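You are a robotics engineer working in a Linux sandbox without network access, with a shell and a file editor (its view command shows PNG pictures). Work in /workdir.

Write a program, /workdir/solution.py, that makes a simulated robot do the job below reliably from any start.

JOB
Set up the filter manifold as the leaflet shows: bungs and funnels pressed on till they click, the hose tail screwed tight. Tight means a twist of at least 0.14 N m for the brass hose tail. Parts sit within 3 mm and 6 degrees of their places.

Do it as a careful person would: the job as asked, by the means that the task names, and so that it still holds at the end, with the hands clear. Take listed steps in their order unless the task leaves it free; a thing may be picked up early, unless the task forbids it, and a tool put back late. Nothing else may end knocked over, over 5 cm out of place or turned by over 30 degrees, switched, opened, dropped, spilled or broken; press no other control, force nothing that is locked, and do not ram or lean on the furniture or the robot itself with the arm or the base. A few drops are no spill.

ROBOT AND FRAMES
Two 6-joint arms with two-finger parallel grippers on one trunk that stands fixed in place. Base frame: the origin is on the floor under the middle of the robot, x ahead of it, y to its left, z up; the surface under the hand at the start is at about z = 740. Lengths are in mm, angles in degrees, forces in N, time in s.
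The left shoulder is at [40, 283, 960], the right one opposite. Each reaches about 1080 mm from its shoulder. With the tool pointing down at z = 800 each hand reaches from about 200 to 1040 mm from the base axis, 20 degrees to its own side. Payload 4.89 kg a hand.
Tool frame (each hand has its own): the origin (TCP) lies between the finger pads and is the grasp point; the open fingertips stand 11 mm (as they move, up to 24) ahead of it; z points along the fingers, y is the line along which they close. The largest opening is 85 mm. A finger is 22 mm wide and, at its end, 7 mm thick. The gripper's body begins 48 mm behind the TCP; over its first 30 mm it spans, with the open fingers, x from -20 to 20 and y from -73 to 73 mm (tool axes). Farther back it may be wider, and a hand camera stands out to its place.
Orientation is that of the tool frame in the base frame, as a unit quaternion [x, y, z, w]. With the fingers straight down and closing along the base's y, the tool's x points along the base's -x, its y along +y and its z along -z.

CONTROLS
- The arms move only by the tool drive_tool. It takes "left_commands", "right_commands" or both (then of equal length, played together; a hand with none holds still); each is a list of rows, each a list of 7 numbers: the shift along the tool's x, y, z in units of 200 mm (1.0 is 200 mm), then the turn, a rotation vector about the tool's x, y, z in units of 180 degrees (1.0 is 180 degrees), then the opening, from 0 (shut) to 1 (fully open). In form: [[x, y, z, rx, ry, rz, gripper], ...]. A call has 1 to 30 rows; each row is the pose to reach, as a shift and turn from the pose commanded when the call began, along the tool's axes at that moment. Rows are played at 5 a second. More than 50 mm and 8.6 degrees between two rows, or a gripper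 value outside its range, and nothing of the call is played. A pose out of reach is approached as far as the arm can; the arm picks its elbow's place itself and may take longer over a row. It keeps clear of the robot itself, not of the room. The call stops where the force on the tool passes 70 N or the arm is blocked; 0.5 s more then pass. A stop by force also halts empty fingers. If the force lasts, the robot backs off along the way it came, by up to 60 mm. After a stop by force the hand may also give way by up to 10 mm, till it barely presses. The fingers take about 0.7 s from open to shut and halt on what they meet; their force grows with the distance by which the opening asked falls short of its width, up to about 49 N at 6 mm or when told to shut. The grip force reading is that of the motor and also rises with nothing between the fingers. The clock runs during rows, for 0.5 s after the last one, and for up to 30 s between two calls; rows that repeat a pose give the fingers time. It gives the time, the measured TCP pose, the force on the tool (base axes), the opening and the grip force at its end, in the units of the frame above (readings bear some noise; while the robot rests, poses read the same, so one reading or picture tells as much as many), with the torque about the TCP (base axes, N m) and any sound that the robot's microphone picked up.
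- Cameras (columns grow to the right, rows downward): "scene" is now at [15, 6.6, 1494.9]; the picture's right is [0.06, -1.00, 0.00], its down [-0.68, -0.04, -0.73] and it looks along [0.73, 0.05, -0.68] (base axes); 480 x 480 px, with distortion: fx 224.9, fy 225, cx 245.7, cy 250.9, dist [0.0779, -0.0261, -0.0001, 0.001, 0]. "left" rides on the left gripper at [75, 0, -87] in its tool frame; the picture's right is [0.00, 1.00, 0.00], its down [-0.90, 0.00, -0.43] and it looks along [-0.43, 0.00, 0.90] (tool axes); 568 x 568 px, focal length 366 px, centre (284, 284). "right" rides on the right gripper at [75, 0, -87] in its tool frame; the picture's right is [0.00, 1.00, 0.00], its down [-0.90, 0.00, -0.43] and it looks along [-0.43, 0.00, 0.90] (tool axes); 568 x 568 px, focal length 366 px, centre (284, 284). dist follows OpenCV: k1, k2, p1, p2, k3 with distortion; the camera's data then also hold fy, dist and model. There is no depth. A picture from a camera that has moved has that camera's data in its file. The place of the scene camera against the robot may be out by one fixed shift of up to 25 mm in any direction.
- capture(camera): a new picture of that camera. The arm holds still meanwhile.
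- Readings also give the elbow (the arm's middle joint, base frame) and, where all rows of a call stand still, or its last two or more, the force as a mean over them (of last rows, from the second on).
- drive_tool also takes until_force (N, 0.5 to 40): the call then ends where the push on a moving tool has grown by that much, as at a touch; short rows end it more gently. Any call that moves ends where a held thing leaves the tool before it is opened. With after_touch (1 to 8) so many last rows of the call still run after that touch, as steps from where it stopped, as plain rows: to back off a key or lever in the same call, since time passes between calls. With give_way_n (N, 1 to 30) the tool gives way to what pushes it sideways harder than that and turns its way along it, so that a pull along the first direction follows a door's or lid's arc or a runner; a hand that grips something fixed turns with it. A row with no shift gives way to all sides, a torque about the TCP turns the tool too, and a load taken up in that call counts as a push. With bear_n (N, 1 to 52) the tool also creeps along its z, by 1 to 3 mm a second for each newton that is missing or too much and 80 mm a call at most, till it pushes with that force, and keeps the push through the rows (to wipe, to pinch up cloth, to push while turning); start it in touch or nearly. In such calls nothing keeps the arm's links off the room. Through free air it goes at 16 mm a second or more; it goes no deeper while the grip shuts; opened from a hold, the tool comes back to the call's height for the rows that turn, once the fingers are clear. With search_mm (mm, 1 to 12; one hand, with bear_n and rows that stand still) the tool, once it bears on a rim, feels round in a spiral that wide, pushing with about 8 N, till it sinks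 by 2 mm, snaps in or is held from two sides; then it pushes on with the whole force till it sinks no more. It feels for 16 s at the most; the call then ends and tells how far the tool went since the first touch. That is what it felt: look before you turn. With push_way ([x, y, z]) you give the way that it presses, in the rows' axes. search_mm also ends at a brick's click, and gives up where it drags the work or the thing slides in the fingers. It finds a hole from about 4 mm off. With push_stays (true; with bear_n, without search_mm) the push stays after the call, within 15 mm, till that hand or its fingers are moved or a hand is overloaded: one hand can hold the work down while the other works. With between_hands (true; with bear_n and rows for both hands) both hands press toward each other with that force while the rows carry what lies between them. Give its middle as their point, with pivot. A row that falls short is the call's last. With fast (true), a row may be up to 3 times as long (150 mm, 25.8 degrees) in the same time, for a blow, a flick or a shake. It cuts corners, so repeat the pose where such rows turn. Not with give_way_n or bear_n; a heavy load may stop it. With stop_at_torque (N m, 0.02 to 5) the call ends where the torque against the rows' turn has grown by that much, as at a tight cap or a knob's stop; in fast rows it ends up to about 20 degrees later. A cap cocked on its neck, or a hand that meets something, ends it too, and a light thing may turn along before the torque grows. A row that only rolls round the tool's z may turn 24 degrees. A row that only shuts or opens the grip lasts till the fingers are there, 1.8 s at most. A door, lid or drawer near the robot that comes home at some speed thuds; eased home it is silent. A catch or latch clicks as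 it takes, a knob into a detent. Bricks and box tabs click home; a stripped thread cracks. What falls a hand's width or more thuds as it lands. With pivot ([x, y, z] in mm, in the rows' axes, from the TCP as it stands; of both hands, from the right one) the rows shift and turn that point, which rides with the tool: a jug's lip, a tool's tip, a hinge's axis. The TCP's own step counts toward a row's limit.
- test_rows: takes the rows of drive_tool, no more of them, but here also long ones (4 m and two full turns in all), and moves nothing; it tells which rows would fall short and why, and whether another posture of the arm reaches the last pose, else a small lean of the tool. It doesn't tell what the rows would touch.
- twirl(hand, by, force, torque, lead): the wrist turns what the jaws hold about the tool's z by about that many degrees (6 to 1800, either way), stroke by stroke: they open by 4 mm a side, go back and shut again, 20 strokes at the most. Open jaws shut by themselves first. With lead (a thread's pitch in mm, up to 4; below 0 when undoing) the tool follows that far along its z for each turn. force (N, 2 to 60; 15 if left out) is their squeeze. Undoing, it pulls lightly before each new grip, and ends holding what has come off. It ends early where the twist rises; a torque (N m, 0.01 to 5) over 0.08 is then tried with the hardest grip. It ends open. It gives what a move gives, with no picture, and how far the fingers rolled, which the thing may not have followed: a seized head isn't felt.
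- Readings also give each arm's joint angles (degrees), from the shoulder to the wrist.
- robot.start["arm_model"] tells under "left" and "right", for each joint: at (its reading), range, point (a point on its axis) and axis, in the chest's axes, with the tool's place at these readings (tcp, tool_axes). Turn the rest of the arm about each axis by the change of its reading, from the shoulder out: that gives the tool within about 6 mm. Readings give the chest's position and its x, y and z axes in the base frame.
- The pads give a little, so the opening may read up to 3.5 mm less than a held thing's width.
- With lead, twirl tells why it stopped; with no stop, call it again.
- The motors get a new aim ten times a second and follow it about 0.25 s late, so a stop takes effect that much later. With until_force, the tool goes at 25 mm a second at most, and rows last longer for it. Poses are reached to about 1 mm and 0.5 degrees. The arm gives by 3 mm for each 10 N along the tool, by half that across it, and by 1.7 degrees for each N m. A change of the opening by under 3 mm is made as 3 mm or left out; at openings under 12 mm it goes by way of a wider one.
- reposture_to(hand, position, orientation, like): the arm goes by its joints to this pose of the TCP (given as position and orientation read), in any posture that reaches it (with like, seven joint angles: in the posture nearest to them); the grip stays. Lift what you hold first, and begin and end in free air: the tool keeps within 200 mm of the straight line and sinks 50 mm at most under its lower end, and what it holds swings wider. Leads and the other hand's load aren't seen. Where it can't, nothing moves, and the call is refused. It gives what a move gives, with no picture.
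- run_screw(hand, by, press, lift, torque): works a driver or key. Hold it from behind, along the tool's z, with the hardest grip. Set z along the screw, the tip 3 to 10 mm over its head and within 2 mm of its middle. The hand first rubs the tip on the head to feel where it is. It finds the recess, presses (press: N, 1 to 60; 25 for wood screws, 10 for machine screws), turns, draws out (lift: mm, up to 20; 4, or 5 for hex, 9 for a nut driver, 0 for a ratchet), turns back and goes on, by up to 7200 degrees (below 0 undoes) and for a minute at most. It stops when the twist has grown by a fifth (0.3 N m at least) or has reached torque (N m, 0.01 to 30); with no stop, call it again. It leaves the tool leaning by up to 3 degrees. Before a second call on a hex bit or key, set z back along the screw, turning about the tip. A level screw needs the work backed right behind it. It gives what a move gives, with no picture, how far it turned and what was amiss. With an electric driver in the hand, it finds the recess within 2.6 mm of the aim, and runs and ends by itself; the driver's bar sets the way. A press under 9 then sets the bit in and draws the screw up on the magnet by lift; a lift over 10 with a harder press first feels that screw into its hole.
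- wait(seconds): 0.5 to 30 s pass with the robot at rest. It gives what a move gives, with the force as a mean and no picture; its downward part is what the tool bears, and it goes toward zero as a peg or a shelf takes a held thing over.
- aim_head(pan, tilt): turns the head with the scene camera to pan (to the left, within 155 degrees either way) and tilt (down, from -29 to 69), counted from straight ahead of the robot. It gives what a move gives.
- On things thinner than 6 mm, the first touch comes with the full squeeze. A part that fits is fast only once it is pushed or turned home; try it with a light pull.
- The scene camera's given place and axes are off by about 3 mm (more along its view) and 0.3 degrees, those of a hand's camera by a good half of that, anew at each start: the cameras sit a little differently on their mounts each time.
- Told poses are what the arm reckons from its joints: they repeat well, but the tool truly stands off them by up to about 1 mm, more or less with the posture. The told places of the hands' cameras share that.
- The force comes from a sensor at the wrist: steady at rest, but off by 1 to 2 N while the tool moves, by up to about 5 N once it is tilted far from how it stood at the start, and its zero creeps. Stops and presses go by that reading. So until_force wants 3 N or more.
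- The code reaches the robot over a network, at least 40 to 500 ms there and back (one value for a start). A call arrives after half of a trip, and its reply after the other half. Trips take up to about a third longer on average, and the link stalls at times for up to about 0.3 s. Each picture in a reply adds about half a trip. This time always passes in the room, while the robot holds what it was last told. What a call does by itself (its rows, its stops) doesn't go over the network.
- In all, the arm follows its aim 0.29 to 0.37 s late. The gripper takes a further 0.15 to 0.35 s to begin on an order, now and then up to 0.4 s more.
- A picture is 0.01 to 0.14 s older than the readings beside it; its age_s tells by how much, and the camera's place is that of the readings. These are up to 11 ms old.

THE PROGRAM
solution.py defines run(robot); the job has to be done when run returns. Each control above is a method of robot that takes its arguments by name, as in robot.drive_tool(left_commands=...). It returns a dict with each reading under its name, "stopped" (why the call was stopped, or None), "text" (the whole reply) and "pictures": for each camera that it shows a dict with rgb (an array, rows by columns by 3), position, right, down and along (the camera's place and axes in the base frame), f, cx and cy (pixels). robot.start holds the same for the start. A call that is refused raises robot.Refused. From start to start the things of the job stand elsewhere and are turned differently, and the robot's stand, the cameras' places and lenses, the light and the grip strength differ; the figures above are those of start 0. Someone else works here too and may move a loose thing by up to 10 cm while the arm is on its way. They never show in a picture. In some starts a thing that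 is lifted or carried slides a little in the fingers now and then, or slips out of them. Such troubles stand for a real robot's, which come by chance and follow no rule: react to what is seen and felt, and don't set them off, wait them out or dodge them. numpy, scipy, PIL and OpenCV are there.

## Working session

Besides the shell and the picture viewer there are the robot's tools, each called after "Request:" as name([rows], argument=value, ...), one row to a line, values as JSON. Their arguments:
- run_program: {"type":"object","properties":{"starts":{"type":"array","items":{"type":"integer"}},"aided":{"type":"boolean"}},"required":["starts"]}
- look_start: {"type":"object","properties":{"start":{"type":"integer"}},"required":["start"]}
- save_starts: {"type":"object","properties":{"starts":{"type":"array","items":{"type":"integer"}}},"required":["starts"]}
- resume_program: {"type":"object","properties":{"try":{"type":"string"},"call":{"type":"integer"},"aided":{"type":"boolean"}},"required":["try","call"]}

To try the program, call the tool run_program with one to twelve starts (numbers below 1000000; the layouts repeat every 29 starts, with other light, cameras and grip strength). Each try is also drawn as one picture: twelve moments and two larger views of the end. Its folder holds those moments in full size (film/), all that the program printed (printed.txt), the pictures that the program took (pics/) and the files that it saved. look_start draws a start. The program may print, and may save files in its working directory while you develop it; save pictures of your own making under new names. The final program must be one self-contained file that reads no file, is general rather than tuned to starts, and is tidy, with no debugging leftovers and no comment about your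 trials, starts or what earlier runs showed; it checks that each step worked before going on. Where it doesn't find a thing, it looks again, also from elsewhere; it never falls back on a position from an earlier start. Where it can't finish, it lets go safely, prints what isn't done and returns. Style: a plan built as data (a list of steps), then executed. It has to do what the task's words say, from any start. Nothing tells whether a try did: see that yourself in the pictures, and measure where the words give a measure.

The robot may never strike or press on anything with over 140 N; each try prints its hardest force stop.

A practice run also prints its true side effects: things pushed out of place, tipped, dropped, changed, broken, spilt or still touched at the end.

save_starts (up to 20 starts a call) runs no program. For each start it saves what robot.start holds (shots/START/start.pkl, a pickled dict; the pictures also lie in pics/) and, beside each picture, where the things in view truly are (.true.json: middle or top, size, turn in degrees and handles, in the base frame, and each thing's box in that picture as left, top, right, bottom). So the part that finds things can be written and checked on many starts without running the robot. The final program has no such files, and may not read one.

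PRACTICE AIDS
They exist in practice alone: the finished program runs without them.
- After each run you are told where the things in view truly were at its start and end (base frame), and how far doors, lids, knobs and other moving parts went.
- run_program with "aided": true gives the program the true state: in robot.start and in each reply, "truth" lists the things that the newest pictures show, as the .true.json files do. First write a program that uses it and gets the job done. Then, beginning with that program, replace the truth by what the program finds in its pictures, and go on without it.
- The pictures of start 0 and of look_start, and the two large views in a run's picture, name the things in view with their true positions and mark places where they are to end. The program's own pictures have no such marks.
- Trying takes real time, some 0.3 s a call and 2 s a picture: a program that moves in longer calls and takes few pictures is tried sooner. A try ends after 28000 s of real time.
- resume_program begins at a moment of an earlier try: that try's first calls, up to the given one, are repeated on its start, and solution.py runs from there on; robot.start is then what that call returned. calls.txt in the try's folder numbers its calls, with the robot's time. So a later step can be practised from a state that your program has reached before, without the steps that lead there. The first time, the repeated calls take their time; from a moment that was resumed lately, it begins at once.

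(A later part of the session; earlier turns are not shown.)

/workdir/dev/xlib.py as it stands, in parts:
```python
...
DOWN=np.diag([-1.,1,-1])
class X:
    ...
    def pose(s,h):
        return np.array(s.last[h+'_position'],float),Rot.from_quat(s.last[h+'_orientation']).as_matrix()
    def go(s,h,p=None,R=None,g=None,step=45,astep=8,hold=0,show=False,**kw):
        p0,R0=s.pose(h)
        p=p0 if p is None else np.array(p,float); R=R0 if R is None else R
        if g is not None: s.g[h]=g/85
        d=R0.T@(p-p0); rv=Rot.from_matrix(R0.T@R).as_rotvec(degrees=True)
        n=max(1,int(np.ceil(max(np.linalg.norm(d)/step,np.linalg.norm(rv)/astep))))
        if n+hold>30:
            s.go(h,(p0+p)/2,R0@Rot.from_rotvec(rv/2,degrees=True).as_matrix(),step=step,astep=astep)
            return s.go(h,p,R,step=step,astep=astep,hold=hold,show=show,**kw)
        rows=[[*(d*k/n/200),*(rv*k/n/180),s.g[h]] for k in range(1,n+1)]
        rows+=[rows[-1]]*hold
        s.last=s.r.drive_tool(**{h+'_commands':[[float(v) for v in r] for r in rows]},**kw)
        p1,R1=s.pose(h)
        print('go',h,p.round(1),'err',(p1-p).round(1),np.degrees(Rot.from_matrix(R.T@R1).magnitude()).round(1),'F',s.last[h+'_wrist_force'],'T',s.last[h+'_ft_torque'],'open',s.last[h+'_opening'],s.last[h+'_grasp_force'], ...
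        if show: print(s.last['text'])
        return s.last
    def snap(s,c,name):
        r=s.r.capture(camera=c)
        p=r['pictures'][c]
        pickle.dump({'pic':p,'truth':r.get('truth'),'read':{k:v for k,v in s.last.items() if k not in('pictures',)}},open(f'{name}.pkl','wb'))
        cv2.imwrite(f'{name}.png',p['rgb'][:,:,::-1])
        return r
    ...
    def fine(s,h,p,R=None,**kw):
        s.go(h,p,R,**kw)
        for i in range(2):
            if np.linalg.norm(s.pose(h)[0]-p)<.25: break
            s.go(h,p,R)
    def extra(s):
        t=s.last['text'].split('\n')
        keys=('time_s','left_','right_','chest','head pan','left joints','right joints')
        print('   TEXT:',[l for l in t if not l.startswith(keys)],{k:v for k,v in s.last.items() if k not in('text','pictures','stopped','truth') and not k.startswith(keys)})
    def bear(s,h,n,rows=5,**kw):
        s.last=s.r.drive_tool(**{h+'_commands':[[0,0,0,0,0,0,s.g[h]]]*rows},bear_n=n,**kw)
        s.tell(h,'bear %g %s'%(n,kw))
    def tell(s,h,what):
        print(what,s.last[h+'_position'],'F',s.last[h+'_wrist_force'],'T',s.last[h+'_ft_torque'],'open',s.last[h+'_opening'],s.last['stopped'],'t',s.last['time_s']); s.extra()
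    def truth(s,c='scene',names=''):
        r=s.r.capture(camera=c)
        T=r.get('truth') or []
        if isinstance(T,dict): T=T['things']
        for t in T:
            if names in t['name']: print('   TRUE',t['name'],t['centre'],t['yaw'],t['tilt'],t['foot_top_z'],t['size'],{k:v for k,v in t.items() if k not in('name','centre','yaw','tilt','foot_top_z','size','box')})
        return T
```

Request:
run_program(starts=[4], aided=true)

```text
start 4: the program ran to its end; ended at 75 s after 58 calls; force stops 0; side effects: none; picture: runs/007_start4/film.png
truly, at the start (base frame, mm): steel manifold middle [700.0, 122.0, 779.0], turned -90.0 degrees; blue filter base middle [502.0, 315.0, 765.0], turned -108.0 degrees; white support disc middle [615.0, 445.0, 776.0], turned -90.0 degrees; funnel lid middle [753.0, -300.0, 753.0], turned -93.0 degrees; blue filter base middle [612.0, 567.0, 765.0], turned -89.0 degrees; white support disc middle [690.0, 445.0, 776.0], turned -90.0 degrees; funnel lid middle [980.0, -206.0, 753.0], turned 90.0 degrees; blue filter base middle [778.0, 546.0, 765.0], turned -112.0 degrees; white support disc middle [765.0, 445.0, 776.0], turned -90.0 degrees; funnel lid middle [853.0, 84.0, 753.0], turned 32.0 degrees; red bung middle [575.0, 301.0, 753.0], turned 7.0 degrees; amber funnel middle [591.0, -276.0, 767.0], turned -22.0 degrees; red bung middle [810.0, 167.0, 753.0], turned 112.0 degrees; amber funnel middle [760.0, -135.0, 767.0], turned -70.0 degrees; red bung middle [845.0, 290.0, 753.0], turned 65.0 degrees; amber funnel middle [583.0, 225.0, 767.0], turned -165.0 degrees
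truly, at the end (base frame, mm): steel manifold middle [700.0, 122.0, 779.0], turned -90.0 degrees; blue filter base middle [502.0, 315.0, 765.0], turned -108.0 degrees; white support disc middle [615.0, 445.0, 776.0], turned -90.0 degrees; funnel lid middle [753.0, -300.0, 753.0], turned -93.0 degrees; blue filter base middle [612.0, 567.0, 765.0], turned -89.0 degrees; white support disc middle [690.0, 445.0, 776.0], turned -90.0 degrees; funnel lid middle [980.0, -206.0, 753.0], turned 90.0 degrees; blue filter base middle [778.0, 546.0, 765.0], turned -112.0 degrees; white support disc middle [765.0, 445.0, 776.0], turned -90.0 degrees; funnel lid middle [853.0, 84.0, 753.0], turned 32.0 degrees; red bung middle [700.0, 245.0, 820.0], turned 10.0 degrees; amber funnel middle [591.0, -276.0, 767.0], turned -22.0 degrees; red bung middle [698.0, 140.0, 825.0], turned 105.0 degrees; amber funnel middle [760.0, -135.0, 767.0], turned -70.0 degrees; red bung middle [700.0, 35.0, 820.0], turned 65.0 degrees; amber funnel middle [583.0, 225.0, 767.0], turned -165.0 degrees
s asked; the commanded pose now lies on the row's line, as far along as the tool got"}
bear 45 {'search_mm': 6} [700.5, 34.8, 843.4] F [-2.7, -0.2, 2.3] T [0.02, 0.05, 0.0] open 35.6 stopped in row 5 (left hand): it sank and bears again, or is held from two sides; the commanded pose is now the measured one t 70.5
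   TEXT: ['the left tool went since the first touch: [-2.1, -3.7, -10.9]', 'stopped in row 5 (left hand): it sank and bears again, or is held from two sides; the commanded pose is now the measured one'] {'the left tool went since the first touch': [-2.1, -3.7, -10.9], 'stopped in row 5 (left hand)': 'it sank and bears again, or is held from two sides; the commanded pose is now the measured one'}
go left [700.5  34.8 843.4] err [-0.2  0.   0. ] 0.2 F [0.2, 0.1, 0.4] T [-0.03, 0.03, 0.01] open 55.5 0.0 None [] t 72.2
go left [703.  39. 880.] err [ 0.7 -0.7 -0.1] 0.0 F [0.0, -0.1, 0.1] T [0.0, 0.0, 0.0] open 55.5 0.1 None [] t 73.1
   TRUE steel manifold [700.0, 122.0, 779.0] -90.0 0 [740.0, 818.0] [361.0, 120.0, 78.0] {}
   TRUE blue filter base [502.0, 315.0, 765.0] -108.0 0 [740.0, 790.0] [52.0, 52.0, 50.0] {}
   TRUE white support disc [615.0, 445.0, 776.0] -90.0 0 [771.0, 782.0] [42.0, 42.0, 11.0] {}
   TRUE funnel lid [753.0, -300.0, 753.0] -93.0 0 [740.0, 766.0] [57.0, 57.0, 26.0] {}
   TRUE blue filter base [612.0, 567.0, 765.0] -89.0 0 [740.0, 790.0] [52.0, 52.0, 50.0] {}
   TRUE white support disc [690.0, 445.0, 776.0] -90.0 0 [771.0, 782.0] [42.0, 42.0, 11.0] {}
   TRUE funnel lid [980.0, -206.0, 753.0] 90.0 0 [740.0, 766.0] [57.0, 57.0, 26.0] {}
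   TRUE blue filter base [778.0, 546.0, 765.0] -112.0 0 [740.0, 790.0] [52.0, 52.0, 50.0] {}
   TRUE white support disc [765.0, 445.0, 776.0] -90.0 0 [771.0, 782.0] [42.0, 42.0, 11.0] {}
   TRUE funnel lid [853.0, 84.0, 753.0] 32.0 0 [740.0, 766.0] [57.0, 57.0, 26.0] {}
   TRUE red bung [700.0, 245.0, 820.0] 10.0 0 [807.0, 833.0] [36.0, 36.0, 26.0] {}
   TRUE amber funnel [591.0, -276.0, 767.0] -22.0 88 [738.0, 796.0] [56.0, 56.0, 68.0] {}
   TRUE red bung [698.0, 140.0, 825.0] 105.0 19 [805.0, 844.0] [36.0, 36.0, 26.0] {}
   TRUE amber funnel [760.0, -135.0, 767.0] -70.0 88 [738.0, 796.0] [56.0, 56.0, 68.0] {}
   TRUE red bung [700.0, 35.0, 820.0] 65.0 0 [807.0, 833.0] [36.0, 36.0, 26.0] {}
   TRUE amber funnel [583.0, 225.0, 767.0] -165.0 88 [738.0, 796.0] [56.0, 56.0, 68.0] {}
go left [600. 200. 950.] err [ 0.4  1.  -0.8] 0.2 F [0.2, -0.2, 0.2] T [0.04, 0.02, 0.01] open 55.5 0.0 None [] t 75.0
```

```bash
cd /workdir/runs/007_start4; grep -v "TRUE [bwafs]" printed.txt | sed -e 's/the commanded pose now lies.*got//' | cut -c1-230 | grep -v "TEXT: \[\] {}"; python3 -c "
import cv2,numpy as np
ims=[cv2.imread(n+'.png')[::-1,::-1] for n in ['r1_above','r1_in','r1_done','r2_done','r3_done','r3_done']]
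cv2.imwrite('/workdir/tmp/m.png',np.vstack([np.hstack(ims[i:i+3]) for i in (0,3)]))
"
```

```text
go left [575. 301. 940.] err [0.6 0.6 0.3] 0.2 F [-0.2, -0.3, 0.1] T [0.03, -0.05, 0.02] open 55.2 0.1 None [] t 1.7
go left [575. 301. 776.] err [-0.2  0.1 -0.3] 0.1 F [0.1, -0.4, 0.4] T [0.03, 0.0, 0.03] open 55.2 0.2 None [] t 3.2
go left [574.8 301.1 775.7] err [0.  0.1 0.3] 0.2 F [-0.4, 0.1, 2.3] T [0.02, -0.03, 0.01] open 28.1 54.6 None [] t 5.3
go left [575. 301. 940.] err [-0.2 -0.7  0.3] 0.0 F [-0.3, -0.2, -0.5] T [0.02, -0.04, -0.01] open 28.1 55.0 None [] t 6.8
go left [700.  246.5 862. ] err [ 0.   0.3 -0.6] 0.3 F [0.3, -0.1, 0.0] T [0.0, 0.04, 0.0] open 33.2 55.3 None [] t 8.3
go left [700.  246.5 862. ] err [ 0.   0.4 -0.8] 0.3 F [0.0, 0.2, 0.0] T [-0.03, 0.0, 0.0] open 35.6 55.1 None [] t 9.2
go left [700.  246.5 862. ] err [ 0.  -0.8  0.3] 0.1 F [-0.1, -0.2, -0.2] T [0.02, -0.01, 0.01] open 35.6 54.8 None [] t 10.1
go left [700.  246.5 835. ] err [ 0.1 -0.4 16.5] 0.1 F [-0.4, -1.9, 0.6] T [-0.03, -0.01, 0.0] open 35.6 54.7 stopped in row 1 (left hand): the force on the tool changed by as much as was asked;  [] t 11.6
   TEXT: ["stopped in row 1 (left hand): the force on the tool changed by as much as was asked; "}
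step [700.0, 246.2, 851.6] F [-0.5, -1.0, 2.8] T [0.08, -0.03, 0.01] open 35.6 None t 12.7
step [700.0, 245.7, 851.1] F [-1.1, -1.4, 6.0] T [0.03, 0.01, 0.01] open 35.6 None t 13.8
step [699.9, 245.5, 850.8] F [-4.8, -3.1, 11.6] T [0.0, 0.04, 0.01] open 35.6 None t 14.9
step [699.8, 245.2, 850.6] F [-6.5, -3.2, 15.4] T [0.01, 0.02, 0.02] open 35.6 None t 16.0
step [699.8, 245.1, 842.6] F [-1.0, -3.2, 1.6] T [-0.08, 0.03, 0.01] open 35.6 None t 17.1
step [699.8, 245.1, 842.5] F [-2.0, -3.1, 5.1] T [-0.11, 0.05, 0.0] open 35.6 None t 18.1
step [699.9, 245.0, 842.5] F [-3.1, -3.0, 9.5] T [-0.12, 0.07, 0.01] open 35.6 None t 19.2
step [700.0, 245.0, 842.5] F [-4.4, -2.6, 13.7] T [-0.12, 0.09, 0.01] open 35.6 None t 20.3
step [700.0, 244.9, 842.4] F [-5.6, -2.7, 18.0] T [-0.09, 0.12, 0.0] open 35.6 None t 21.4
step [700.1, 244.9, 842.4] F [-7.1, -2.3, 22.2] T [-0.09, 0.13, 0.01] open 35.6 None t 22.5
step [700.1, 244.8, 842.4] F [-8.1, -2.2, 26.7] T [-0.07, 0.19, 0.0] open 35.6 None t 23.6
step [700.1, 244.8, 842.3] F [-9.1, -1.6, 30.8] T [-0.12, 0.23, 0.0] open 35.6 None t 24.6
step [700.3, 244.8, 841.8] F [-10.0, -1.7, 34.2] T [-0.07, 0.19, -0.01] open 35.6 None t 25.7
step [700.5, 245.0, 840.6] F [-7.1, -3.2, 36.4] T [-0.09, 0.14, -0.04] open 35.2 None t 26.8
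   TRUE red bung [701.0, 245.0, 820.0] 10.0 0 [807.0, 833.0] [36.0, 36.0, 26.0] {}
   TRUE red bung [810.0, 167.0, 753.0] 112.0 0 [740.0, 766.0] [36.0, 36.0, 26.0] {}
   TRUE red bung [845.0, 290.0, 753.0] 65.0 0 [740.0, 766.0] [36.0, 36.0, 26.0] {}
go left [700.5 245.  840.6] err [-0.2  0.1  0.1] 0.1 F [0.1, 0.0, 0.0] T [0.0, 0.01, 0.01] open 55.2 0.1 None [] t 29.2
go left [700.  246.5 880. ] err [  0.5   1.  -16.4] 0.7 F [0.4, -0.4, -0.4] T [0.04, 0.04, 0.01] open 55.2 0.0 None [] t 30.1
   TRUE red bung [700.0, 245.0, 820.0] 10.0 0 [807.0, 833.0] [36.0, 36.0, 26.0] {}
   TRUE red bung [810.0, 167.0, 753.0] 112.0 0 [740.0, 766.0] [36.0, 36.0, 26.0] {}
   TRUE red bung [845.0, 290.0, 753.0] 65.0 0 [740.0, 766.0] [36.0, 36.0, 26.0] {}
go left [810. 167. 940.] err [-0.2  0.1 -0.3] 0.4 F [-0.1, 0.3, -0.7] T [-0.06, -0.01, 0.01] open 55.2 0.1 None [] t 31.8
go left [810. 167. 776.] err [0.9 0.8 0.6] 0.2 F [0.2, 0.2, 0.0] T [-0.03, 0.02, 0.01] open 55.2 0.0 None [] t 33.2
go left [810.9 167.8 776.6] err [-0.1 -0.1  0.5] 0.1 F [-0.1, -0.2, 2.7] T [0.04, 0.03, 0.01] open 28.4 52.0 None [] t 36.2
go left [810. 167. 940.] err [-0.1  0.6 -1.2] 0.1 F [0.6, 0.4, 0.1] T [-0.07, 0.07, 0.0] open 28.4 52.3 None [] t 37.7
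go left [702.5 141.  862. ] err [ 0.   0.3 -0.3] 0.3 F [0.1, 0.1, -0.2] T [-0.03, 0.01, 0.0] open 35.2 55.0 None [] t 39.9
go left [702.5 141.  862. ] err [-0.1 -0.7  0.3] 0.0 F [0.3, 0.5, -0.2] T [-0.07, 0.03, 0.0] open 35.2 54.8 None [] t 40.8
go left [702.5 141.  862. ] err [-0.3  0.6  0.2] 0.1 F [0.1, 0.0, -0.4] T [-0.01, -0.01, 0.01] open 35.2 54.9 None [] t 41.7
go left [702.5 141.  835. ] err [-0.6  0.1 18.7] 0.2 F [-0.6, -0.9, 0.7] T [-0.07, 0.06, 0.0] open 35.2 55.2 stopped in row 1 (left hand): the force on the tool changed by as much as was asked;  [] t 43.0
   TEXT: ["stopped in row 1 (left hand): the force on the tool changed by as much as was asked; "}
bear 15 {} [701.9, 140.6, 853.1] F [-7.1, 0.6, 15.0] T [0.04, 0.11, 0.05] open 35.2 None t 44.7
bear 30 {} [700.5, 139.9, 851.5] F [-11.7, -0.8, 28.1] T [0.16, 0.2, 0.11] open 35.2 None t 46.4
bear 45 {} [699.0, 139.8, 843.7] F [-21.0, -0.5, 43.6] T [0.05, 0.44, 0.09] open 34.8 None t 48.1
go left [699.  139.8 843.7] err [0.  0.  0.1] 0.0 F [0.3, -0.4, 0.4] T [0.06, 0.04, 0.0] open 55.5 0.0 None [] t 50.2
go left [702.5 141.  880. ] err [  3.7   1.6 -20.7] 0.0 F [0.1, 0.0, -0.4] T [-0.01, -0.01, 0.01] open 55.5 0.0 None [] t 51.1
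   TRUE red bung [700.0, 245.0, 820.0] 10.0 0 [807.0, 833.0] [36.0, 36.0, 26.0] {}
   TRUE red bung [698.0, 140.0, 825.0] 105.0 19 [805.0, 844.0] [36.0, 36.0, 26.0] {}
   TRUE red bung [845.0, 290.0, 753.0] 65.0 0 [740.0, 766.0] [36.0, 36.0, 26.0] {}
go left [845. 290. 940.] err [-0.1  0.1  0.8] 0.3 F [0.0, 0.1, 0.2] T [-0.03, -0.02, 0.0] open 55.5 0.0 None [] t 53.0
go left [845. 290. 776.] err [ 0.5 -0.2  0.7] 0.2 F [0.4, -0.2, 0.4] T [0.01, 0.03, 0.02] open 55.5 0.1 None [] t 54.5
go left [845.5 289.8 776.7] err [0.  0.  0.4] 0.1 F [0.4, -0.1, 2.3] T [-0.01, 0.01, 0.01] open 28.4 54.5 None [] t 56.6
go left [845. 290. 940.] err [ 0.4  0.  -1. ] 0.1 F [0.5, -0.3, -0.2] T [0.02, 0.06, 0.0] open 28.4 54.0 None [] t 58.1
go left [703.  39. 862.] err [-1.7  0.8 -0.1] 0.2 F [0.5, 0.2, -0.3] T [-0.03, 0.07, -0.01] open 33.2 55.6 None [] t 60.2
go left [703.  39. 862.] err [0.6 0.  0. ] 0.2 F [0.6, 0.1, -0.3] T [-0.02, 0.08, 0.01] open 35.6 54.9 None [] t 61.1
go left [703.  39. 862.] err [-0.4 -0.5  0.1] 0.1 F [0.6, 0.0, -0.2] T [-0.02, 0.08, 0.0] open 35.6 54.0 None [] t 62.0
go left [703.  39. 835.] err [-0.8 -0.6 19.4] 0.0 F [0.5, -0.4, 1.6] T [0.01, 0.04, 0.01] open 35.6 55.1 stopped in row 1 (left hand): the force on the tool changed by as much as was asked;  [] t 63.3
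   TEXT: ["stopped in row 1 (left hand): the force on the tool changed by as much as was asked; "}
bear 45 {'search_mm': 6} [700.5, 34.8, 843.4] F [-2.7, -0.2, 2.3] T [0.02, 0.05, 0.0] open 35.6 stopped in row 5 (left hand): it sank and bears again, or is held from two sides; the commanded pose is now the measured one t 70.5
   TEXT: ['the left tool went since the first touch: [-2.1, -3.7, -10.9]', 'stopped in row 5 (left hand): it sank and bears again, or is held from two sides; the commanded pose is now the measured one'] {'the left tool went since 
go left [700.5  34.8 843.4] err [-0.2  0.   0. ] 0.2 F [0.2, 0.1, 0.4] T [-0.03, 0.03, 0.01] open 55.5 0.0 None [] t 72.2
go left [703.  39. 880.] err [ 0.7 -0.7 -0.1] 0.0 F [0.0, -0.1, 0.1] T [0.0, 0.0, 0.0] open 55.5 0.1 None [] t 73.1
   TRUE red bung [700.0, 245.0, 820.0] 10.0 0 [807.0, 833.0] [36.0, 36.0, 26.0] {}
   TRUE red bung [698.0, 140.0, 825.0] 105.0 19 [805.0, 844.0] [36.0, 36.0, 26.0] {}
   TRUE red bung [700.0, 35.0, 820.0] 65.0 0 [807.0, 833.0] [36.0, 36.0, 26.0] {}
go left [600. 200. 950.] err [ 0.4  1.  -0.8] 0.2 F [0.2, -0.2, 0.2] T [0.04, 0.02, 0.01] open 55.5 0.0 None [] t 75.0
```

View /workdir/tmp/m.png

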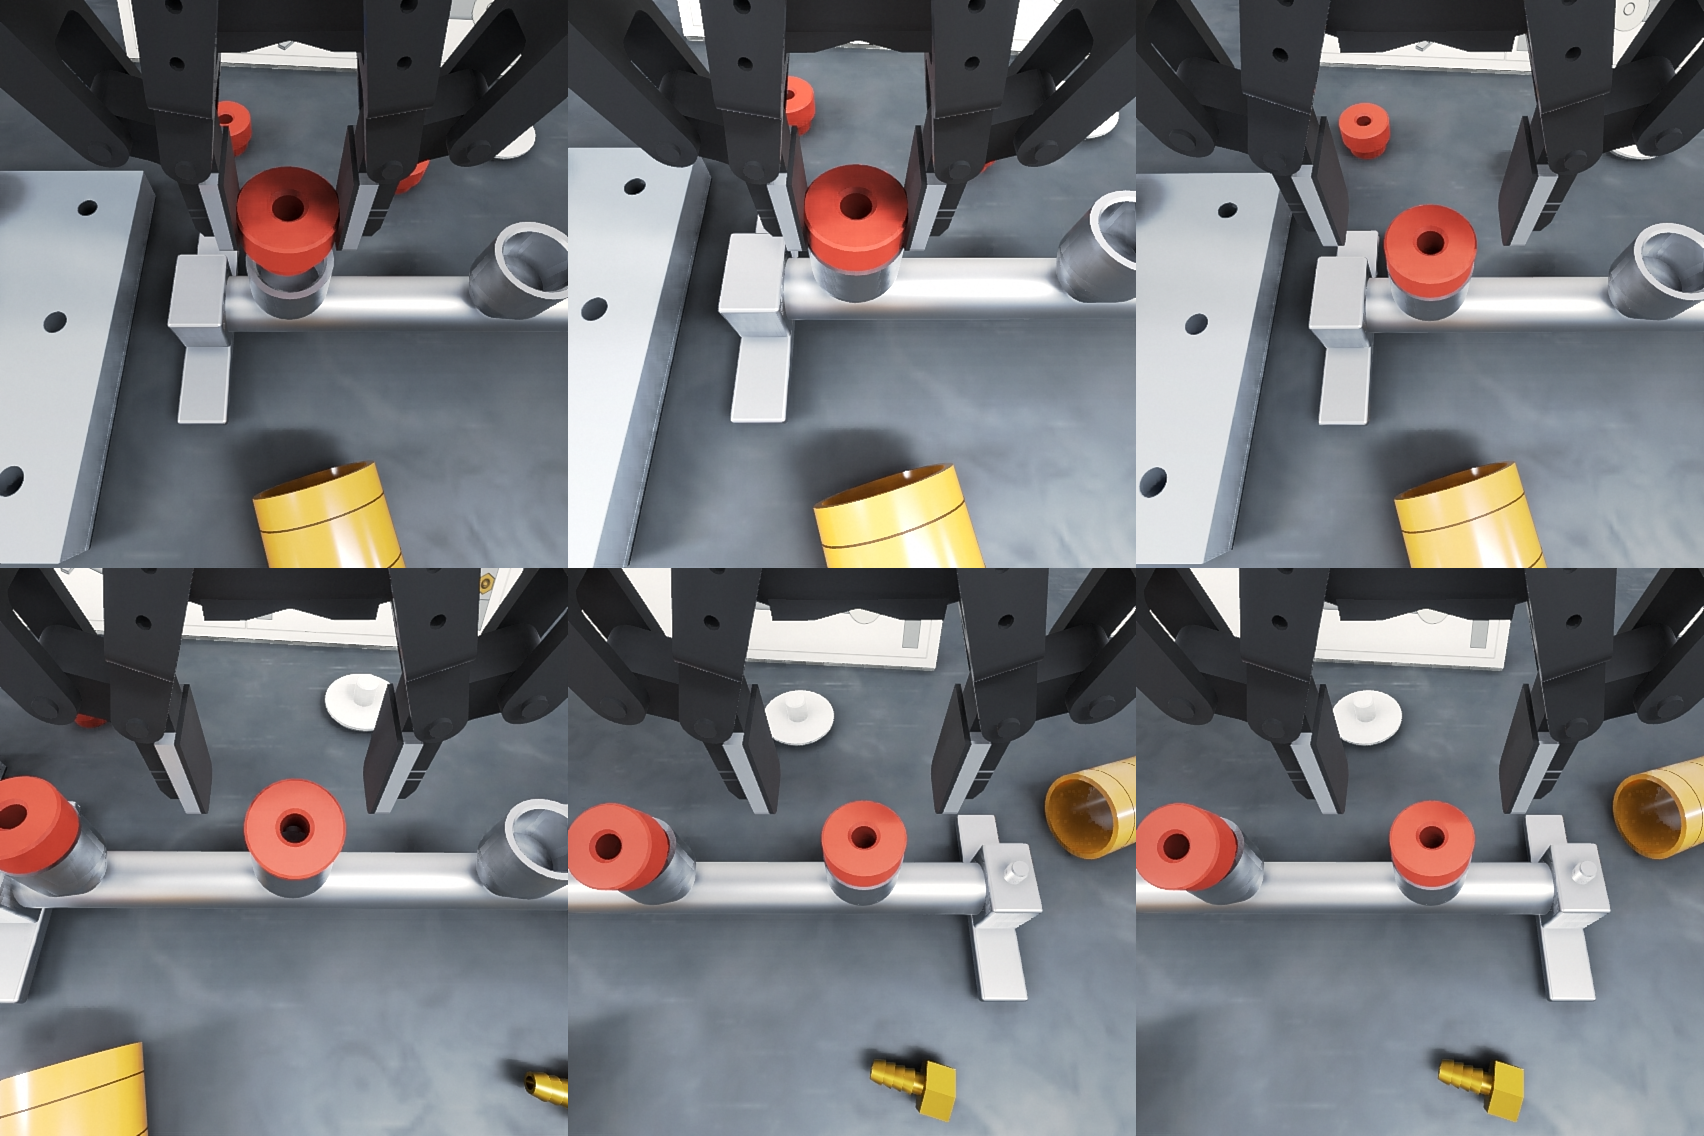

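```bash
cd /workdir; cat runs/007_start4/calls.txt | tr '\n' ';'; python3 - <<'E'
s=open('dev/xlib.py').read()
a=s.index('    def extra(s):'); b=s.index('    def bear(')
s=s[:a]+'''    def extra(s):
        t=s.last['text'].split('\\n')
        keys=('time_s','chest','head pan','left joints','right joints','stopped in')+tuple(h+k for h in('left_','right_') for k in('position','orientation','wrist_force','ft_torque','opening','grasp_force','joint angles','elbow','mean force'))
        e=[l for l in t if not l.startswith(keys)]
        if e: print('   TEXT:',e,[k for k in s.last if k not in('text','pictures','stopped','truth') and not k.startswith(keys)])
'''+s[b:]
s=s.replace("        if show: print(s.last['text'])\n","        s.extra()\n        if show: print(s.last['text'])\n")
s=s.replace("s.last['stopped'],list(s.last['pictures'])","str(s.last['stopped'])[:70]")
open('dev/xlib.py','w').write(s)
E
cat > dev/e5.py <<'E'
def run(robot):
    x=X(robot); h='left'
    cups=[np.array([700,245.]),np.array([700,140.]),np.array([700,35.])]
    def pick(xy,z,g,g2=0,R=DOWN,up=940):
        x.go(h,[*xy,up],R,g=g); x.go(h,[*xy,z]); x.go(h,g=g2); x.go(h,[*xy,up])
    def steps(n,dz,lim=40):
        tot=0
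        for i in range(n):
            x.last=robot.drive_tool(left_commands=[[0,0,dz/200,0,0,0,x.g[h]]]*2)
            x.tell(h,'step'); tot+=dz
            if x.last[h+'_wrist_force'][2]>lim: break
        while x.last[h+'_wrist_force'][2]>4:
            d=x.last[h+'_wrist_force'][2]/2.2
            x.last=robot.drive_tool(left_commands=[[0,0,-d/200,0,0,0,x.g[h]]]*2)
            x.tell(h,'back')
    def put(c,zt,g,name,kind,mode,up=940):
        x.go(h,[*c,up])
        x.fine(h,[*c,zt+10]); x.snap(h,name+'_above')
        x.go(h,[*c,zt-45],until_force=3)
        if mode=='steps': steps(22,2)
        elif mode=='light': steps(10,1,12)
        else: x.bear(h,mode,search_mm=5)
        x.snap(h,name+'_in')
        x.go(h,g=g); x.go(h,[*c,x.pose(h)[0][2]+45]); x.snap(h,name+'_done'); x.truth(h,kind)
        x.go(h,[*c,up])
    pick([575,301],776,55); put(cups[0],854,55,'r1','bung','steps')
    pick([810,167],776,55); put(cups[1],854,55,'r2','bung',45)
    pick([845,290],776,55); put(cups[2]+[3,0],854,55,'r3','bung',10)
    pick([502,315],785,72); put(cups[0],878,72,'b1','base','steps')
    pick([612,567],785,72); put(cups[1]+[2,0],878,72,'b2','base',10)
    pick([778,546],785,72); put(cups[2]+[0,1.5],878,72,'b3','base','light')
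    pick([615,445],795,60); put(cups[0],884,60,'d1','disc','light')
    pick([690,445],795,60); put(cups[1]+[2,0],884,60,'d2','disc',8)
    pick([765,445],795,60); put(cups[2]+[0,1.5],884,60,'d3','disc','light')
    x.truth(h,'')
E
cat dev/xlib.py dev/e5.py > solution.py
```

```text
1 1.7 s drive_tool;2 3.2 s drive_tool;3 5.3 s drive_tool;4 6.8 s drive_tool;5 8.3 s drive_tool;6 9.2 s drive_tool;7 10.1 s drive_tool;8 10.1 s capture;9 11.6 s drive_tool;10 12.7 s drive_tool;11 13.8 s drive_tool;12 14.9 s drive_tool;13 16.0 s drive_tool;14 17.1 s drive_tool;15 18.1 s drive_tool;16 19.2 s drive_tool;17 20.3 s drive_tool;18 21.4 s drive_tool;19 22.5 s drive_tool;20 23.6 s drive_tool;21 24.6 s drive_tool;22 25.7 s drive_tool;23 26.8 s drive_tool;24 26.9 s capture;25 27.0 s capture;26 29.2 s drive_tool;27 30.1 s drive_tool;28 30.1 s capture;29 30.2 s capture;30 31.8 s drive_tool;31 33.2 s drive_tool;32 36.2 s drive_tool;33 37.7 s drive_tool;34 39.9 s drive_tool;35 40.8 s drive_tool;36 41.7 s drive_tool;37 43.0 s drive_tool;38 44.7 s drive_tool;39 46.4 s drive_tool;40 48.1 s drive_tool;41 50.2 s drive_tool;42 51.1 s drive_tool;43 51.1 s capture;44 51.3 s capture;45 53.0 s drive_tool;46 54.5 s drive_tool;47 56.6 s drive_tool;48 58.1 s drive_tool;49 60.2 s drive_tool;50 61.1 s drive_tool;51 62.0 s drive_tool;52 63.3 s drive_tool;53 70.5 s drive_tool;54 72.2 s drive_tool;55 73.1 s drive_tool;56 73.1 s capture;57 73.2 s capture;58 75.0 s drive_tool;
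```

Request:
run_program(starts=[4], aided=true)

```text
start 4: the program ran to its end; ended at 242 s after 199 calls; force stops 0; side effects: none; picture: runs/008_start4/film.png
truly, at the start (base frame, mm): steel manifold middle [700.0, 122.0, 779.0], turned -90.0 degrees; blue filter base middle [502.0, 315.0, 765.0], turned -108.0 degrees; white support disc middle [615.0, 445.0, 776.0], turned -90.0 degrees; funnel lid middle [753.0, -300.0, 753.0], turned -93.0 degrees; blue filter base middle [612.0, 567.0, 765.0], turned -89.0 degrees; white support disc middle [690.0, 445.0, 776.0], turned -90.0 degrees; funnel lid middle [980.0, -206.0, 753.0], turned 90.0 degrees; blue filter base middle [778.0, 546.0, 765.0], turned -112.0 degrees; white support disc middle [765.0, 445.0, 776.0], turned -90.0 degrees; funnel lid middle [853.0, 84.0, 753.0], turned 32.0 degrees; red bung middle [575.0, 301.0, 753.0], turned 7.0 degrees; amber funnel middle [591.0, -276.0, 767.0], turned -22.0 degrees; red bung middle [810.0, 167.0, 753.0], turned 112.0 degrees; amber funnel middle [760.0, -135.0, 767.0], turned -70.0 degrees; red bung middle [845.0, 290.0, 753.0], turned 65.0 degrees; amber funnel middle [583.0, 225.0, 767.0], turned -165.0 degrees
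truly, at the end (base frame, mm): steel manifold middle [700.0, 122.0, 779.0], turned -90.0 degrees; blue filter base middle [701.0, 245.0, 834.0], turned -107.0 degrees; white support disc middle [700.0, 245.0, 859.0], turned -90.0 degrees; funnel lid middle [753.0, -300.0, 753.0], turned -93.0 degrees; blue filter base middle [700.0, 139.0, 833.0], turned -83.0 degrees; white support disc middle [700.0, 139.0, 858.0], turned -91.0 degrees; funnel lid middle [980.0, -206.0, 753.0], turned 90.0 degrees; blue filter base middle [700.0, 36.0, 834.0], turned -113.0 degrees; white support disc middle [700.0, 36.0, 859.0], turned -92.0 degrees; funnel lid middle [853.0, 84.0, 753.0], turned 32.0 degrees; red bung middle [700.0, 245.0, 820.0], turned 12.0 degrees; amber funnel middle [591.0, -276.0, 767.0], turned -22.0 degrees; red bung middle [700.0, 140.0, 819.0], turned 111.0 degrees; amber funnel middle [760.0, -135.0, 767.0], turned -70.0 degrees; red bung middle [700.0, 35.0, 820.0], turned 68.0 degrees; amber funnel middle [583.0, 225.0, 767.0], turned -165.0 degrees
0.2, -0.8, 8.2] T [-0.09, -0.06, 0.02] open 41.6 None t 234.2
step [700.8, 36.5, 880.9] F [-1.1, -1.4, 10.0] T [-0.09, -0.03, 0.03] open 41.6 None t 235.2
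step [700.6, 36.5, 880.9] F [-0.3, -1.2, 11.7] T [-0.09, -0.07, 0.03] open 41.6 None t 236.3
step [700.9, 36.4, 880.8] F [-1.7, -1.3, 13.7] T [-0.13, -0.03, 0.02] open 41.6 None t 237.4
back [699.9, 36.5, 881.0] F [0.1, -1.2, 3.1] T [-0.06, -0.08, 0.03] open 41.6 None t 238.5
go left [699.9  36.5 881. ] err [-0.1 -0.1 -1.2] 0.0 F [-0.5, 0.0, 0.2] T [-0.01, -0.09, 0.03] open 60.8 0.1 None t 240.1
go left [700.   36.5 924.8] err [0.2 0.  0.1] 0.1 F [-0.4, 0.0, -0.1] T [-0.02, -0.07, 0.01] open 60.8 0.0 None t 241.2
   TRUE white support disc [700.0, 245.0, 859.0] -90.0 0 [853.0, 864.0] [42.0, 42.0, 11.0] {}
   TRUE white support disc [700.0, 139.0, 858.0] -91.0 0 [852.0, 863.0] [42.0, 42.0, 11.0] {}
   TRUE white support disc [700.0, 36.0, 859.0] -92.0 0 [853.0, 864.0] [42.0, 42.0, 11.0] {}
go left [700.   36.5 940. ] err [0.  0.2 0.1] 0.0 F [-0.5, -0.2, 0.0] T [0.02, -0.09, 0.01] open 60.8 0.1 None t 242.3
   TRUE steel manifold [700.0, 122.0, 779.0] -90.0 0 [740.0, 818.0] [361.0, 120.0, 78.0] {}
   TRUE blue filter base [701.0, 245.0, 834.0] -107.0 0 [809.0, 859.0] [52.0, 52.0, 50.0] {}
   TRUE white support disc [700.0, 245.0, 859.0] -90.0 0 [853.0, 864.0] [42.0, 42.0, 11.0] {}
   TRUE funnel lid [753.0, -300.0, 753.0] -93.0 0 [740.0, 766.0] [57.0, 57.0, 26.0] {}
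   TRUE blue filter base [700.0, 139.0, 833.0] -83.0 0 [808.0, 858.0] [52.0, 52.0, 50.0] {}
   TRUE white support disc [700.0, 139.0, 858.0] -91.0 0 [852.0, 863.0] [42.0, 42.0, 11.0] {}
   TRUE funnel lid [980.0, -206.0, 753.0] 90.0 0 [740.0, 766.0] [57.0, 57.0, 26.0] {}
   TRUE blue filter base [700.0, 36.0, 834.0] -113.0 0 [809.0, 859.0] [52.0, 52.0, 50.0] {}
   TRUE white support disc [700.0, 36.0, 859.0] -92.0 0 [853.0, 864.0] [42.0, 42.0, 11.0] {}
   TRUE funnel lid [853.0, 84.0, 753.0] 32.0 0 [740.0, 766.0] [57.0, 57.0, 26.0] {}
   TRUE red bung [700.0, 245.0, 820.0] 12.0 0 [807.0, 833.0] [36.0, 36.0, 26.0] {}
   TRUE amber funnel [591.0, -276.0, 767.0] -22.0 88 [738.0, 796.0] [56.0, 56.0, 68.0] {}
   TRUE red bung [700.0, 140.0, 819.0] 111.0 0 [806.0, 832.0] [36.0, 36.0, 26.0] {}
   TRUE amber funnel [760.0, -135.0, 767.0] -70.0 88 [738.0, 796.0] [56.0, 56.0, 68.0] {}
   TRUE red bung [700.0, 35.0, 820.0] 68.0 0 [807.0, 833.0] [36.0, 36.0, 26.0] {}
   TRUE amber funnel [583.0, 225.0, 767.0] -165.0 88 [738.0, 796.0] [56.0, 56.0, 68.0] {}
```

```bash
cd /workdir/runs/008_start4; grep -v "TRUE [afs]" printed.txt | sed -e 's/the commanded pose .*//; s/stopped in row . (left hand)://' | grep -v "^go.*None t" | cut -c1-200 | head -175; grep -n "capture" calls.txt | tail -3
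```

```text
go left [700. 245. 809.] err [-0.3 -0.8 34.1] 0.0 F [-0.4, -0.4, 1.3] T [0.0, -0.04, 0.02] open 35.6 54.5  the force on the tool changed by as much t 13.1
step [699.8, 244.2, 843.1] F [-0.3, 0.1, 4.4] T [0.0, 0.04, 0.02] open 35.6 None t 14.2
step [699.9, 244.2, 843.0] F [-1.6, 0.7, 8.8] T [-0.03, 0.04, 0.02] open 35.6 None t 15.3
step [700.0, 244.3, 843.0] F [-2.9, 1.1, 13.0] T [-0.03, 0.07, 0.02] open 35.6 None t 16.4
step [700.1, 244.4, 843.0] F [-4.3, 1.1, 17.1] T [-0.02, 0.08, 0.02] open 35.6 None t 17.5
step [700.1, 244.4, 842.9] F [-5.7, 1.0, 21.5] T [0.02, 0.1, 0.02] open 35.6 None t 18.6
step [700.0, 244.4, 842.9] F [-4.0, 1.2, 25.4] T [0.04, 0.11, 0.02] open 35.6 None t 19.6
step [700.1, 244.4, 842.9] F [-7.8, 1.4, 30.1] T [0.04, 0.16, 0.01] open 35.6 None t 20.7
step [700.0, 244.4, 842.8] F [-6.3, 2.1, 34.0] T [-0.01, 0.12, 0.01] open 35.6 None t 21.8
step [700.5, 244.5, 841.1] F [-6.3, 2.2, 34.7] T [-0.03, 0.06, -0.02] open 35.2 None t 22.9
step [700.7, 244.5, 840.7] F [-7.8, 2.2, 38.4] T [0.09, 0.11, 0.05] open 35.2 None t 24.0
step [700.7, 244.5, 840.7] F [-9.5, 2.5, 42.6] T [0.09, 0.08, 0.03] open 35.2 None t 25.1
back [700.1, 244.5, 840.9] F [0.1, 0.1, 2.7] T [0.05, -0.1, 0.0] open 35.2 None t 26.1
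   TRUE red bung [700.0, 245.0, 820.0] 12.0 0 [807.0, 833.0] [36.0, 36.0, 26.0] {}
   TRUE red bung [810.0, 167.0, 753.0] 112.0 0 [740.0, 766.0] [36.0, 36.0, 26.0] {}
   TRUE red bung [845.0, 290.0, 753.0] 65.0 0 [740.0, 766.0] [36.0, 36.0, 26.0] {}
go left [700. 140. 809.] err [ 0.4  0.3 43.7] 0.1 F [-0.2, 0.0, 0.4] T [-0.04, 0.04, 0.01] open 35.6 54.0  the force on the tool changed by as much t 43.2
bear 45 {'search_mm': 5} [699.4, 139.5, 842.5] F [-3.6, 0.2, 3.9] T [-0.01, 0.04, 0.1] open 35.6  it sank and bears again, or is held from two sides; 
   TEXT: ['the left tool went since the first touch: [-0.8, -0.5, -10.0]', 'heard: snap'] ['the left tool went since the first touch', 'heard']
   TRUE red bung [700.0, 245.0, 820.0] 12.0 0 [807.0, 833.0] [36.0, 36.0, 26.0] {}
   TRUE red bung [700.0, 140.0, 819.0] 111.0 0 [806.0, 832.0] [36.0, 36.0, 26.0] {}
   TRUE red bung [845.0, 290.0, 753.0] 65.0 0 [740.0, 766.0] [36.0, 36.0, 26.0] {}
go left [703.  35. 809.] err [ 0.3  0.4 45.1] 0.0 F [0.1, -0.1, 0.8] T [-0.01, 0.02, 0.01] open 35.6 54.9  the force on the tool changed by as much t 64.7
bear 10 {'search_mm': 5} [699.9, 34.5, 843.2] F [0.3, -0.1, 1.2] T [-0.01, 0.05, 0.01] open 35.6  it sank and bears again, or is held from two sides; 
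   TEXT: ['the left tool went since the first touch: [-3.3, -0.8, -10.6]'] ['the left tool went since the first touch']
   TRUE red bung [700.0, 245.0, 820.0] 12.0 0 [807.0, 833.0] [36.0, 36.0, 26.0] {}
   TRUE red bung [700.0, 140.0, 819.0] 111.0 0 [806.0, 832.0] [36.0, 36.0, 26.0] {}
   TRUE red bung [700.0, 35.0, 820.0] 65.0 0 [807.0, 833.0] [36.0, 36.0, 26.0] {}
go left [700. 245. 833.] err [ 0.7 -0.2 22.1] 0.0 F [-0.3, 0.0, 1.3] T [-0.03, -0.01, 0.0] open 51.6 54.2  the force on the tool changed by as much t 89.8
step [700.8, 244.7, 855.1] F [-0.6, 0.1, 4.7] T [-0.05, 0.01, 0.0] open 51.6 None t 90.8
step [700.8, 244.9, 855.0] F [-1.3, -1.4, 9.0] T [-0.11, 0.06, 0.0] open 51.6 None t 91.9
step [700.9, 244.8, 855.0] F [-2.8, 0.3, 13.5] T [-0.05, 0.11, 0.0] open 51.6 None t 93.0
step [701.0, 244.7, 854.9] F [-4.4, 0.6, 17.6] T [-0.03, 0.1, 0.0] open 51.6 None t 94.1
step [700.8, 244.8, 854.9] F [-2.4, -0.7, 21.2] T [-0.09, 0.11, 0.01] open 51.6 None t 95.2
step [701.0, 244.7, 854.9] F [-6.3, 0.9, 26.4] T [-0.03, 0.18, 0.01] open 51.6 None t 96.3
step [700.9, 244.7, 854.8] F [-4.3, -0.5, 29.7] T [-0.08, 0.23, 0.0] open 51.6 None t 97.4
step [700.9, 244.6, 854.8] F [-5.9, 1.7, 34.1] T [-0.02, 0.25, 0.01] open 51.6 None t 98.5
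step [700.9, 244.7, 854.7] F [-6.7, 0.2, 37.9] T [-0.06, 0.25, 0.0] open 51.6 None t 99.6
step [701.0, 244.7, 854.7] F [-7.3, -0.1, 40.2] T [-0.05, 0.24, 0.0] open 51.6 None t 100.7
back [700.9, 245.0, 855.0] F [-0.9, 0.2, 4.8] T [-0.05, -0.02, 0.0] open 51.6 None t 101.8
back [700.9, 244.8, 855.1] F [-0.3, -0.2, 1.2] T [-0.01, -0.03, 0.01] open 51.6 None t 103.7
   TRUE blue filter base [700.0, 245.0, 834.0] -108.0 0 [809.0, 859.0] [52.0, 52.0, 50.0] {}
   TRUE blue filter base [612.0, 567.0, 765.0] -89.0 0 [740.0, 790.0] [52.0, 52.0, 50.0] {}
   TRUE blue filter base [778.0, 546.0, 765.0] -112.0 0 [740.0, 790.0] [52.0, 52.0, 50.0] {}
go left [702. 140. 833.] err [-0.8  0.2 42.8] 0.3 F [-1.7, -0.7, 0.3] T [-0.01, 0.08, 0.01] open 51.6 53.8  the force on the tool changed by as much t 122.0
bear 10 {'search_mm': 5} [699.6, 140.1, 853.7] F [0.2, 0.1, 1.9] T [-0.04, 0.0, 0.02] open 51.6  it sank and bears again, or is held from two sides; 
   TEXT: ['the left tool went since the first touch: [-2.0, 0.0, -22.3]'] ['the left tool went since the first touch']
   TRUE blue filter base [700.0, 245.0, 834.0] -108.0 0 [809.0, 859.0] [52.0, 52.0, 50.0] {}
   TRUE blue filter base [700.0, 140.0, 833.0] -89.0 0 [808.0, 858.0] [52.0, 52.0, 50.0] {}
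   TRUE blue filter base [778.0, 546.0, 765.0] -112.0 0 [740.0, 790.0] [52.0, 52.0, 50.0] {}
go left [700.   36.5 833. ] err [ 0.6 -0.1 42.1] 0.2 F [-0.8, -1.3, -0.7] T [-0.04, 0.0, 0.0] open 51.6 54.3  the force on the tool changed by as much t 145.6
step [700.6, 36.2, 874.1] F [0.2, -0.8, -0.8] T [-0.01, 0.06, 0.01] open 51.6 None t 146.7
step [700.3, 36.6, 873.2] F [0.1, -1.5, 0.0] T [-0.02, 0.05, 0.01] open 51.6 None t 147.8
step [700.1, 36.3, 872.3] F [0.0, -0.5, -0.4] T [-0.05, 0.01, 0.03] open 51.6 None t 148.9
step [699.9, 36.5, 871.8] F [-0.5, -2.5, 0.9] T [-0.07, -0.05, 0.02] open 51.6 None t 150.0
step [700.4, 36.2, 870.1] F [0.0, -0.3, -0.3] T [-0.05, 0.0, 0.03] open 51.6 None t 151.0
step [700.3, 36.5, 869.6] F [0.0, -2.5, 0.9] T [-0.11, 0.01, 0.02] open 51.6 None t 152.2
step [699.8, 36.3, 868.9] F [-0.1, -1.2, 0.4] T [-0.04, -0.02, 0.02] open 51.6 None t 153.3
step [700.4, 36.4, 867.8] F [-0.2, -2.7, 0.6] T [-0.1, 0.02, 0.02] open 51.6 None t 154.4
step [700.3, 36.1, 866.9] F [0.2, -1.0, 0.8] T [-0.06, 0.05, 0.01] open 51.6 None t 155.5
step [700.2, 36.4, 866.1] F [0.3, -2.6, 1.1] T [-0.12, 0.06, 0.02] open 51.6 None t 156.6
   TRUE blue filter base [700.0, 245.0, 834.0] -108.0 0 [809.0, 859.0] [52.0, 52.0, 50.0] {}
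   TRUE blue filter base [700.0, 140.0, 833.0] -89.0 0 [808.0, 858.0] [52.0, 52.0, 50.0] {}
   TRUE blue filter base [700.0, 35.0, 834.0] -111.0 0 [809.0, 859.0] [52.0, 52.0, 50.0] {}
go left [700. 245. 839.] err [-0.4 -0.3 41.5] 0.0 F [-0.3, 0.1, 1.5] T [-0.04, -0.04, 0.01] open 41.6 54.7  the force on the tool changed by as much t 174.4
step [699.6, 244.7, 880.5] F [-0.1, 0.3, 3.3] T [-0.05, 0.0, 0.01] open 41.6 None t 175.5
step [699.7, 244.7, 880.4] F [-0.3, 0.4, 5.0] T [-0.05, 0.0, 0.01] open 41.6 None t 176.6
step [699.8, 244.7, 880.2] F [-0.9, 0.3, 7.3] T [0.0, -0.01, 0.01] open 41.6 None t 177.7
step [700.0, 244.8, 880.1] F [-1.2, 0.6, 9.3] T [-0.03, 0.02, 0.02] open 41.6 None t 178.8
step [699.9, 244.8, 879.9] F [-1.8, 1.0, 11.6] T [-0.05, 0.01, 0.01] open 41.6 None t 179.8
step [699.7, 244.8, 879.8] F [-0.5, 0.6, 13.2] T [0.01, -0.04, 0.01] open 41.6 None t 180.9
back [699.7, 244.8, 880.3] F [0.1, 0.3, 1.2] T [-0.03, 0.0, 0.01] open 41.6 None t 182.0
   TRUE white support disc [700.0, 245.0, 859.0] -90.0 0 [853.0, 864.0] [42.0, 42.0, 11.0] {}
   TRUE white support disc [690.0, 445.0, 776.0] -90.0 0 [771.0, 782.0] [42.0, 42.0, 11.0] {}
   TRUE white support disc [765.0, 445.0, 776.0] -90.0 0 [771.0, 782.0] [42.0, 42.0, 11.0] {}
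go left [702. 140. 839.] err [ 0.2 -0.4 43.5] 0.0 F [0.1, -0.7, 1.5] T [0.06, 0.03, 0.01] open 41.6 53.1  the force on the tool changed by as much t 199.3
bear 8 {'search_mm': 5} [699.8, 137.9, 879.8] F [-0.9, 0.6, 1.7] T [0.05, -0.06, 0.01] open 41.6  it sank and bears again, or is held from two sides; 
   TEXT: ['the left tool went since the first touch: [-2.4, -1.9, -2.6]'] ['the left tool went since the first touch']
   TRUE white support disc [700.0, 245.0, 859.0] -90.0 0 [853.0, 864.0] [42.0, 42.0, 11.0] {}
   TRUE white support disc [700.0, 139.0, 858.0] -91.0 0 [852.0, 863.0] [42.0, 42.0, 11.0] {}
   TRUE white support disc [765.0, 445.0, 776.0] -90.0 0 [771.0, 782.0] [42.0, 42.0, 11.0] {}
go left [700.   36.5 839. ] err [ 0.2  0.5 42.5] 0.2 F [0.0, -0.7, 1.6] T [0.0, -0.04, 0.02] open 41.6 55.1  the force on the tool changed by as much t 228.7
step [700.2, 36.9, 881.4] F [-0.4, -0.2, 2.8] T [-0.01, -0.06, 0.03] open 41.6 None t 229.8
step [700.3, 36.8, 881.4] F [-0.6, 0.0, 4.6] T [-0.03, -0.06, 0.02] open 41.6 None t 230.9
step [700.5, 36.5, 881.2] F [-0.7, -0.2, 6.5] T [-0.03, -0.03, 0.02] open 41.6 None t 232.0
step [701.0, 36.3, 881.1] F [-1.5, -0.2, 8.0] T [-0.05, -0.08, 0.02] open 41.6 None t 233.1
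step [700.6, 36.5, 881.0] F [0.2, -0.8, 8.2] T [-0.09, -0.06, 0.02] open 41.6 None t 234.2
step [700.8, 36.5, 880.9] F [-1.1, -1.4, 10.0] T [-0.09, -0.03, 0.03] open 41.6 None t 235.2
step [700.6, 36.5, 880.9] F [-0.3, -1.2, 11.7] T [-0.09, -0.07, 0.03] open 41.6 None t 236.3
step [700.9, 36.4, 880.8] F [-1.7, -1.3, 13.7] T [-0.13, -0.03, 0.02] open 41.6 None t 237.4
back [699.9, 36.5, 881.0] F [0.1, -1.2, 3.1] T [-0.06, -0.08, 0.03] open 41.6 None t 238.5
   TRUE white support disc [700.0, 245.0, 859.0] -90.0 0 [853.0, 864.0] [42.0, 42.0, 11.0] {}
   TRUE white support disc [700.0, 139.0, 858.0] -91.0 0 [852.0, 863.0] [42.0, 42.0, 11.0] {}
   TRUE white support disc [700.0, 36.0, 859.0] -92.0 0 [853.0, 864.0] [42.0, 42.0, 11.0] {}
   TRUE blue filter base [701.0, 245.0, 834.0] -107.0 0 [809.0, 859.0] [52.0, 52.0, 50.0] {}
   TRUE white support disc [700.0, 245.0, 859.0] -90.0 0 [853.0, 864.0] [42.0, 42.0, 11.0] {}
   TRUE blue filter base [700.0, 139.0, 833.0] -83.0 0 [808.0, 858.0] [52.0, 52.0, 50.0] {}
   TRUE white support disc [700.0, 139.0, 858.0] -91.0 0 [852.0, 863.0] [42.0, 42.0, 11.0] {}
   TRUE blue filter base [700.0, 36.0, 834.0] -113.0 0 [809.0, 859.0] [52.0, 52.0, 50.0] {}
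   TRUE white support disc [700.0, 36.0, 859.0] -92.0 0 [853.0, 864.0] [42.0, 42.0, 11.0] {}
   TRUE red bung [700.0, 245.0, 820.0] 12.0 0 [807.0, 833.0] [36.0, 36.0, 26.0] {}
   TRUE red bung [700.0, 140.0, 819.0] 111.0 0 [806.0, 832.0] [36.0, 36.0, 26.0] {}
   TRUE red bung [700.0, 35.0, 820.0] 68.0 0 [807.0, 833.0] [36.0, 36.0, 26.0] {}
196:196 241.2 s capture
197:197 241.4 s capture
199:199 242.4 s capture
```

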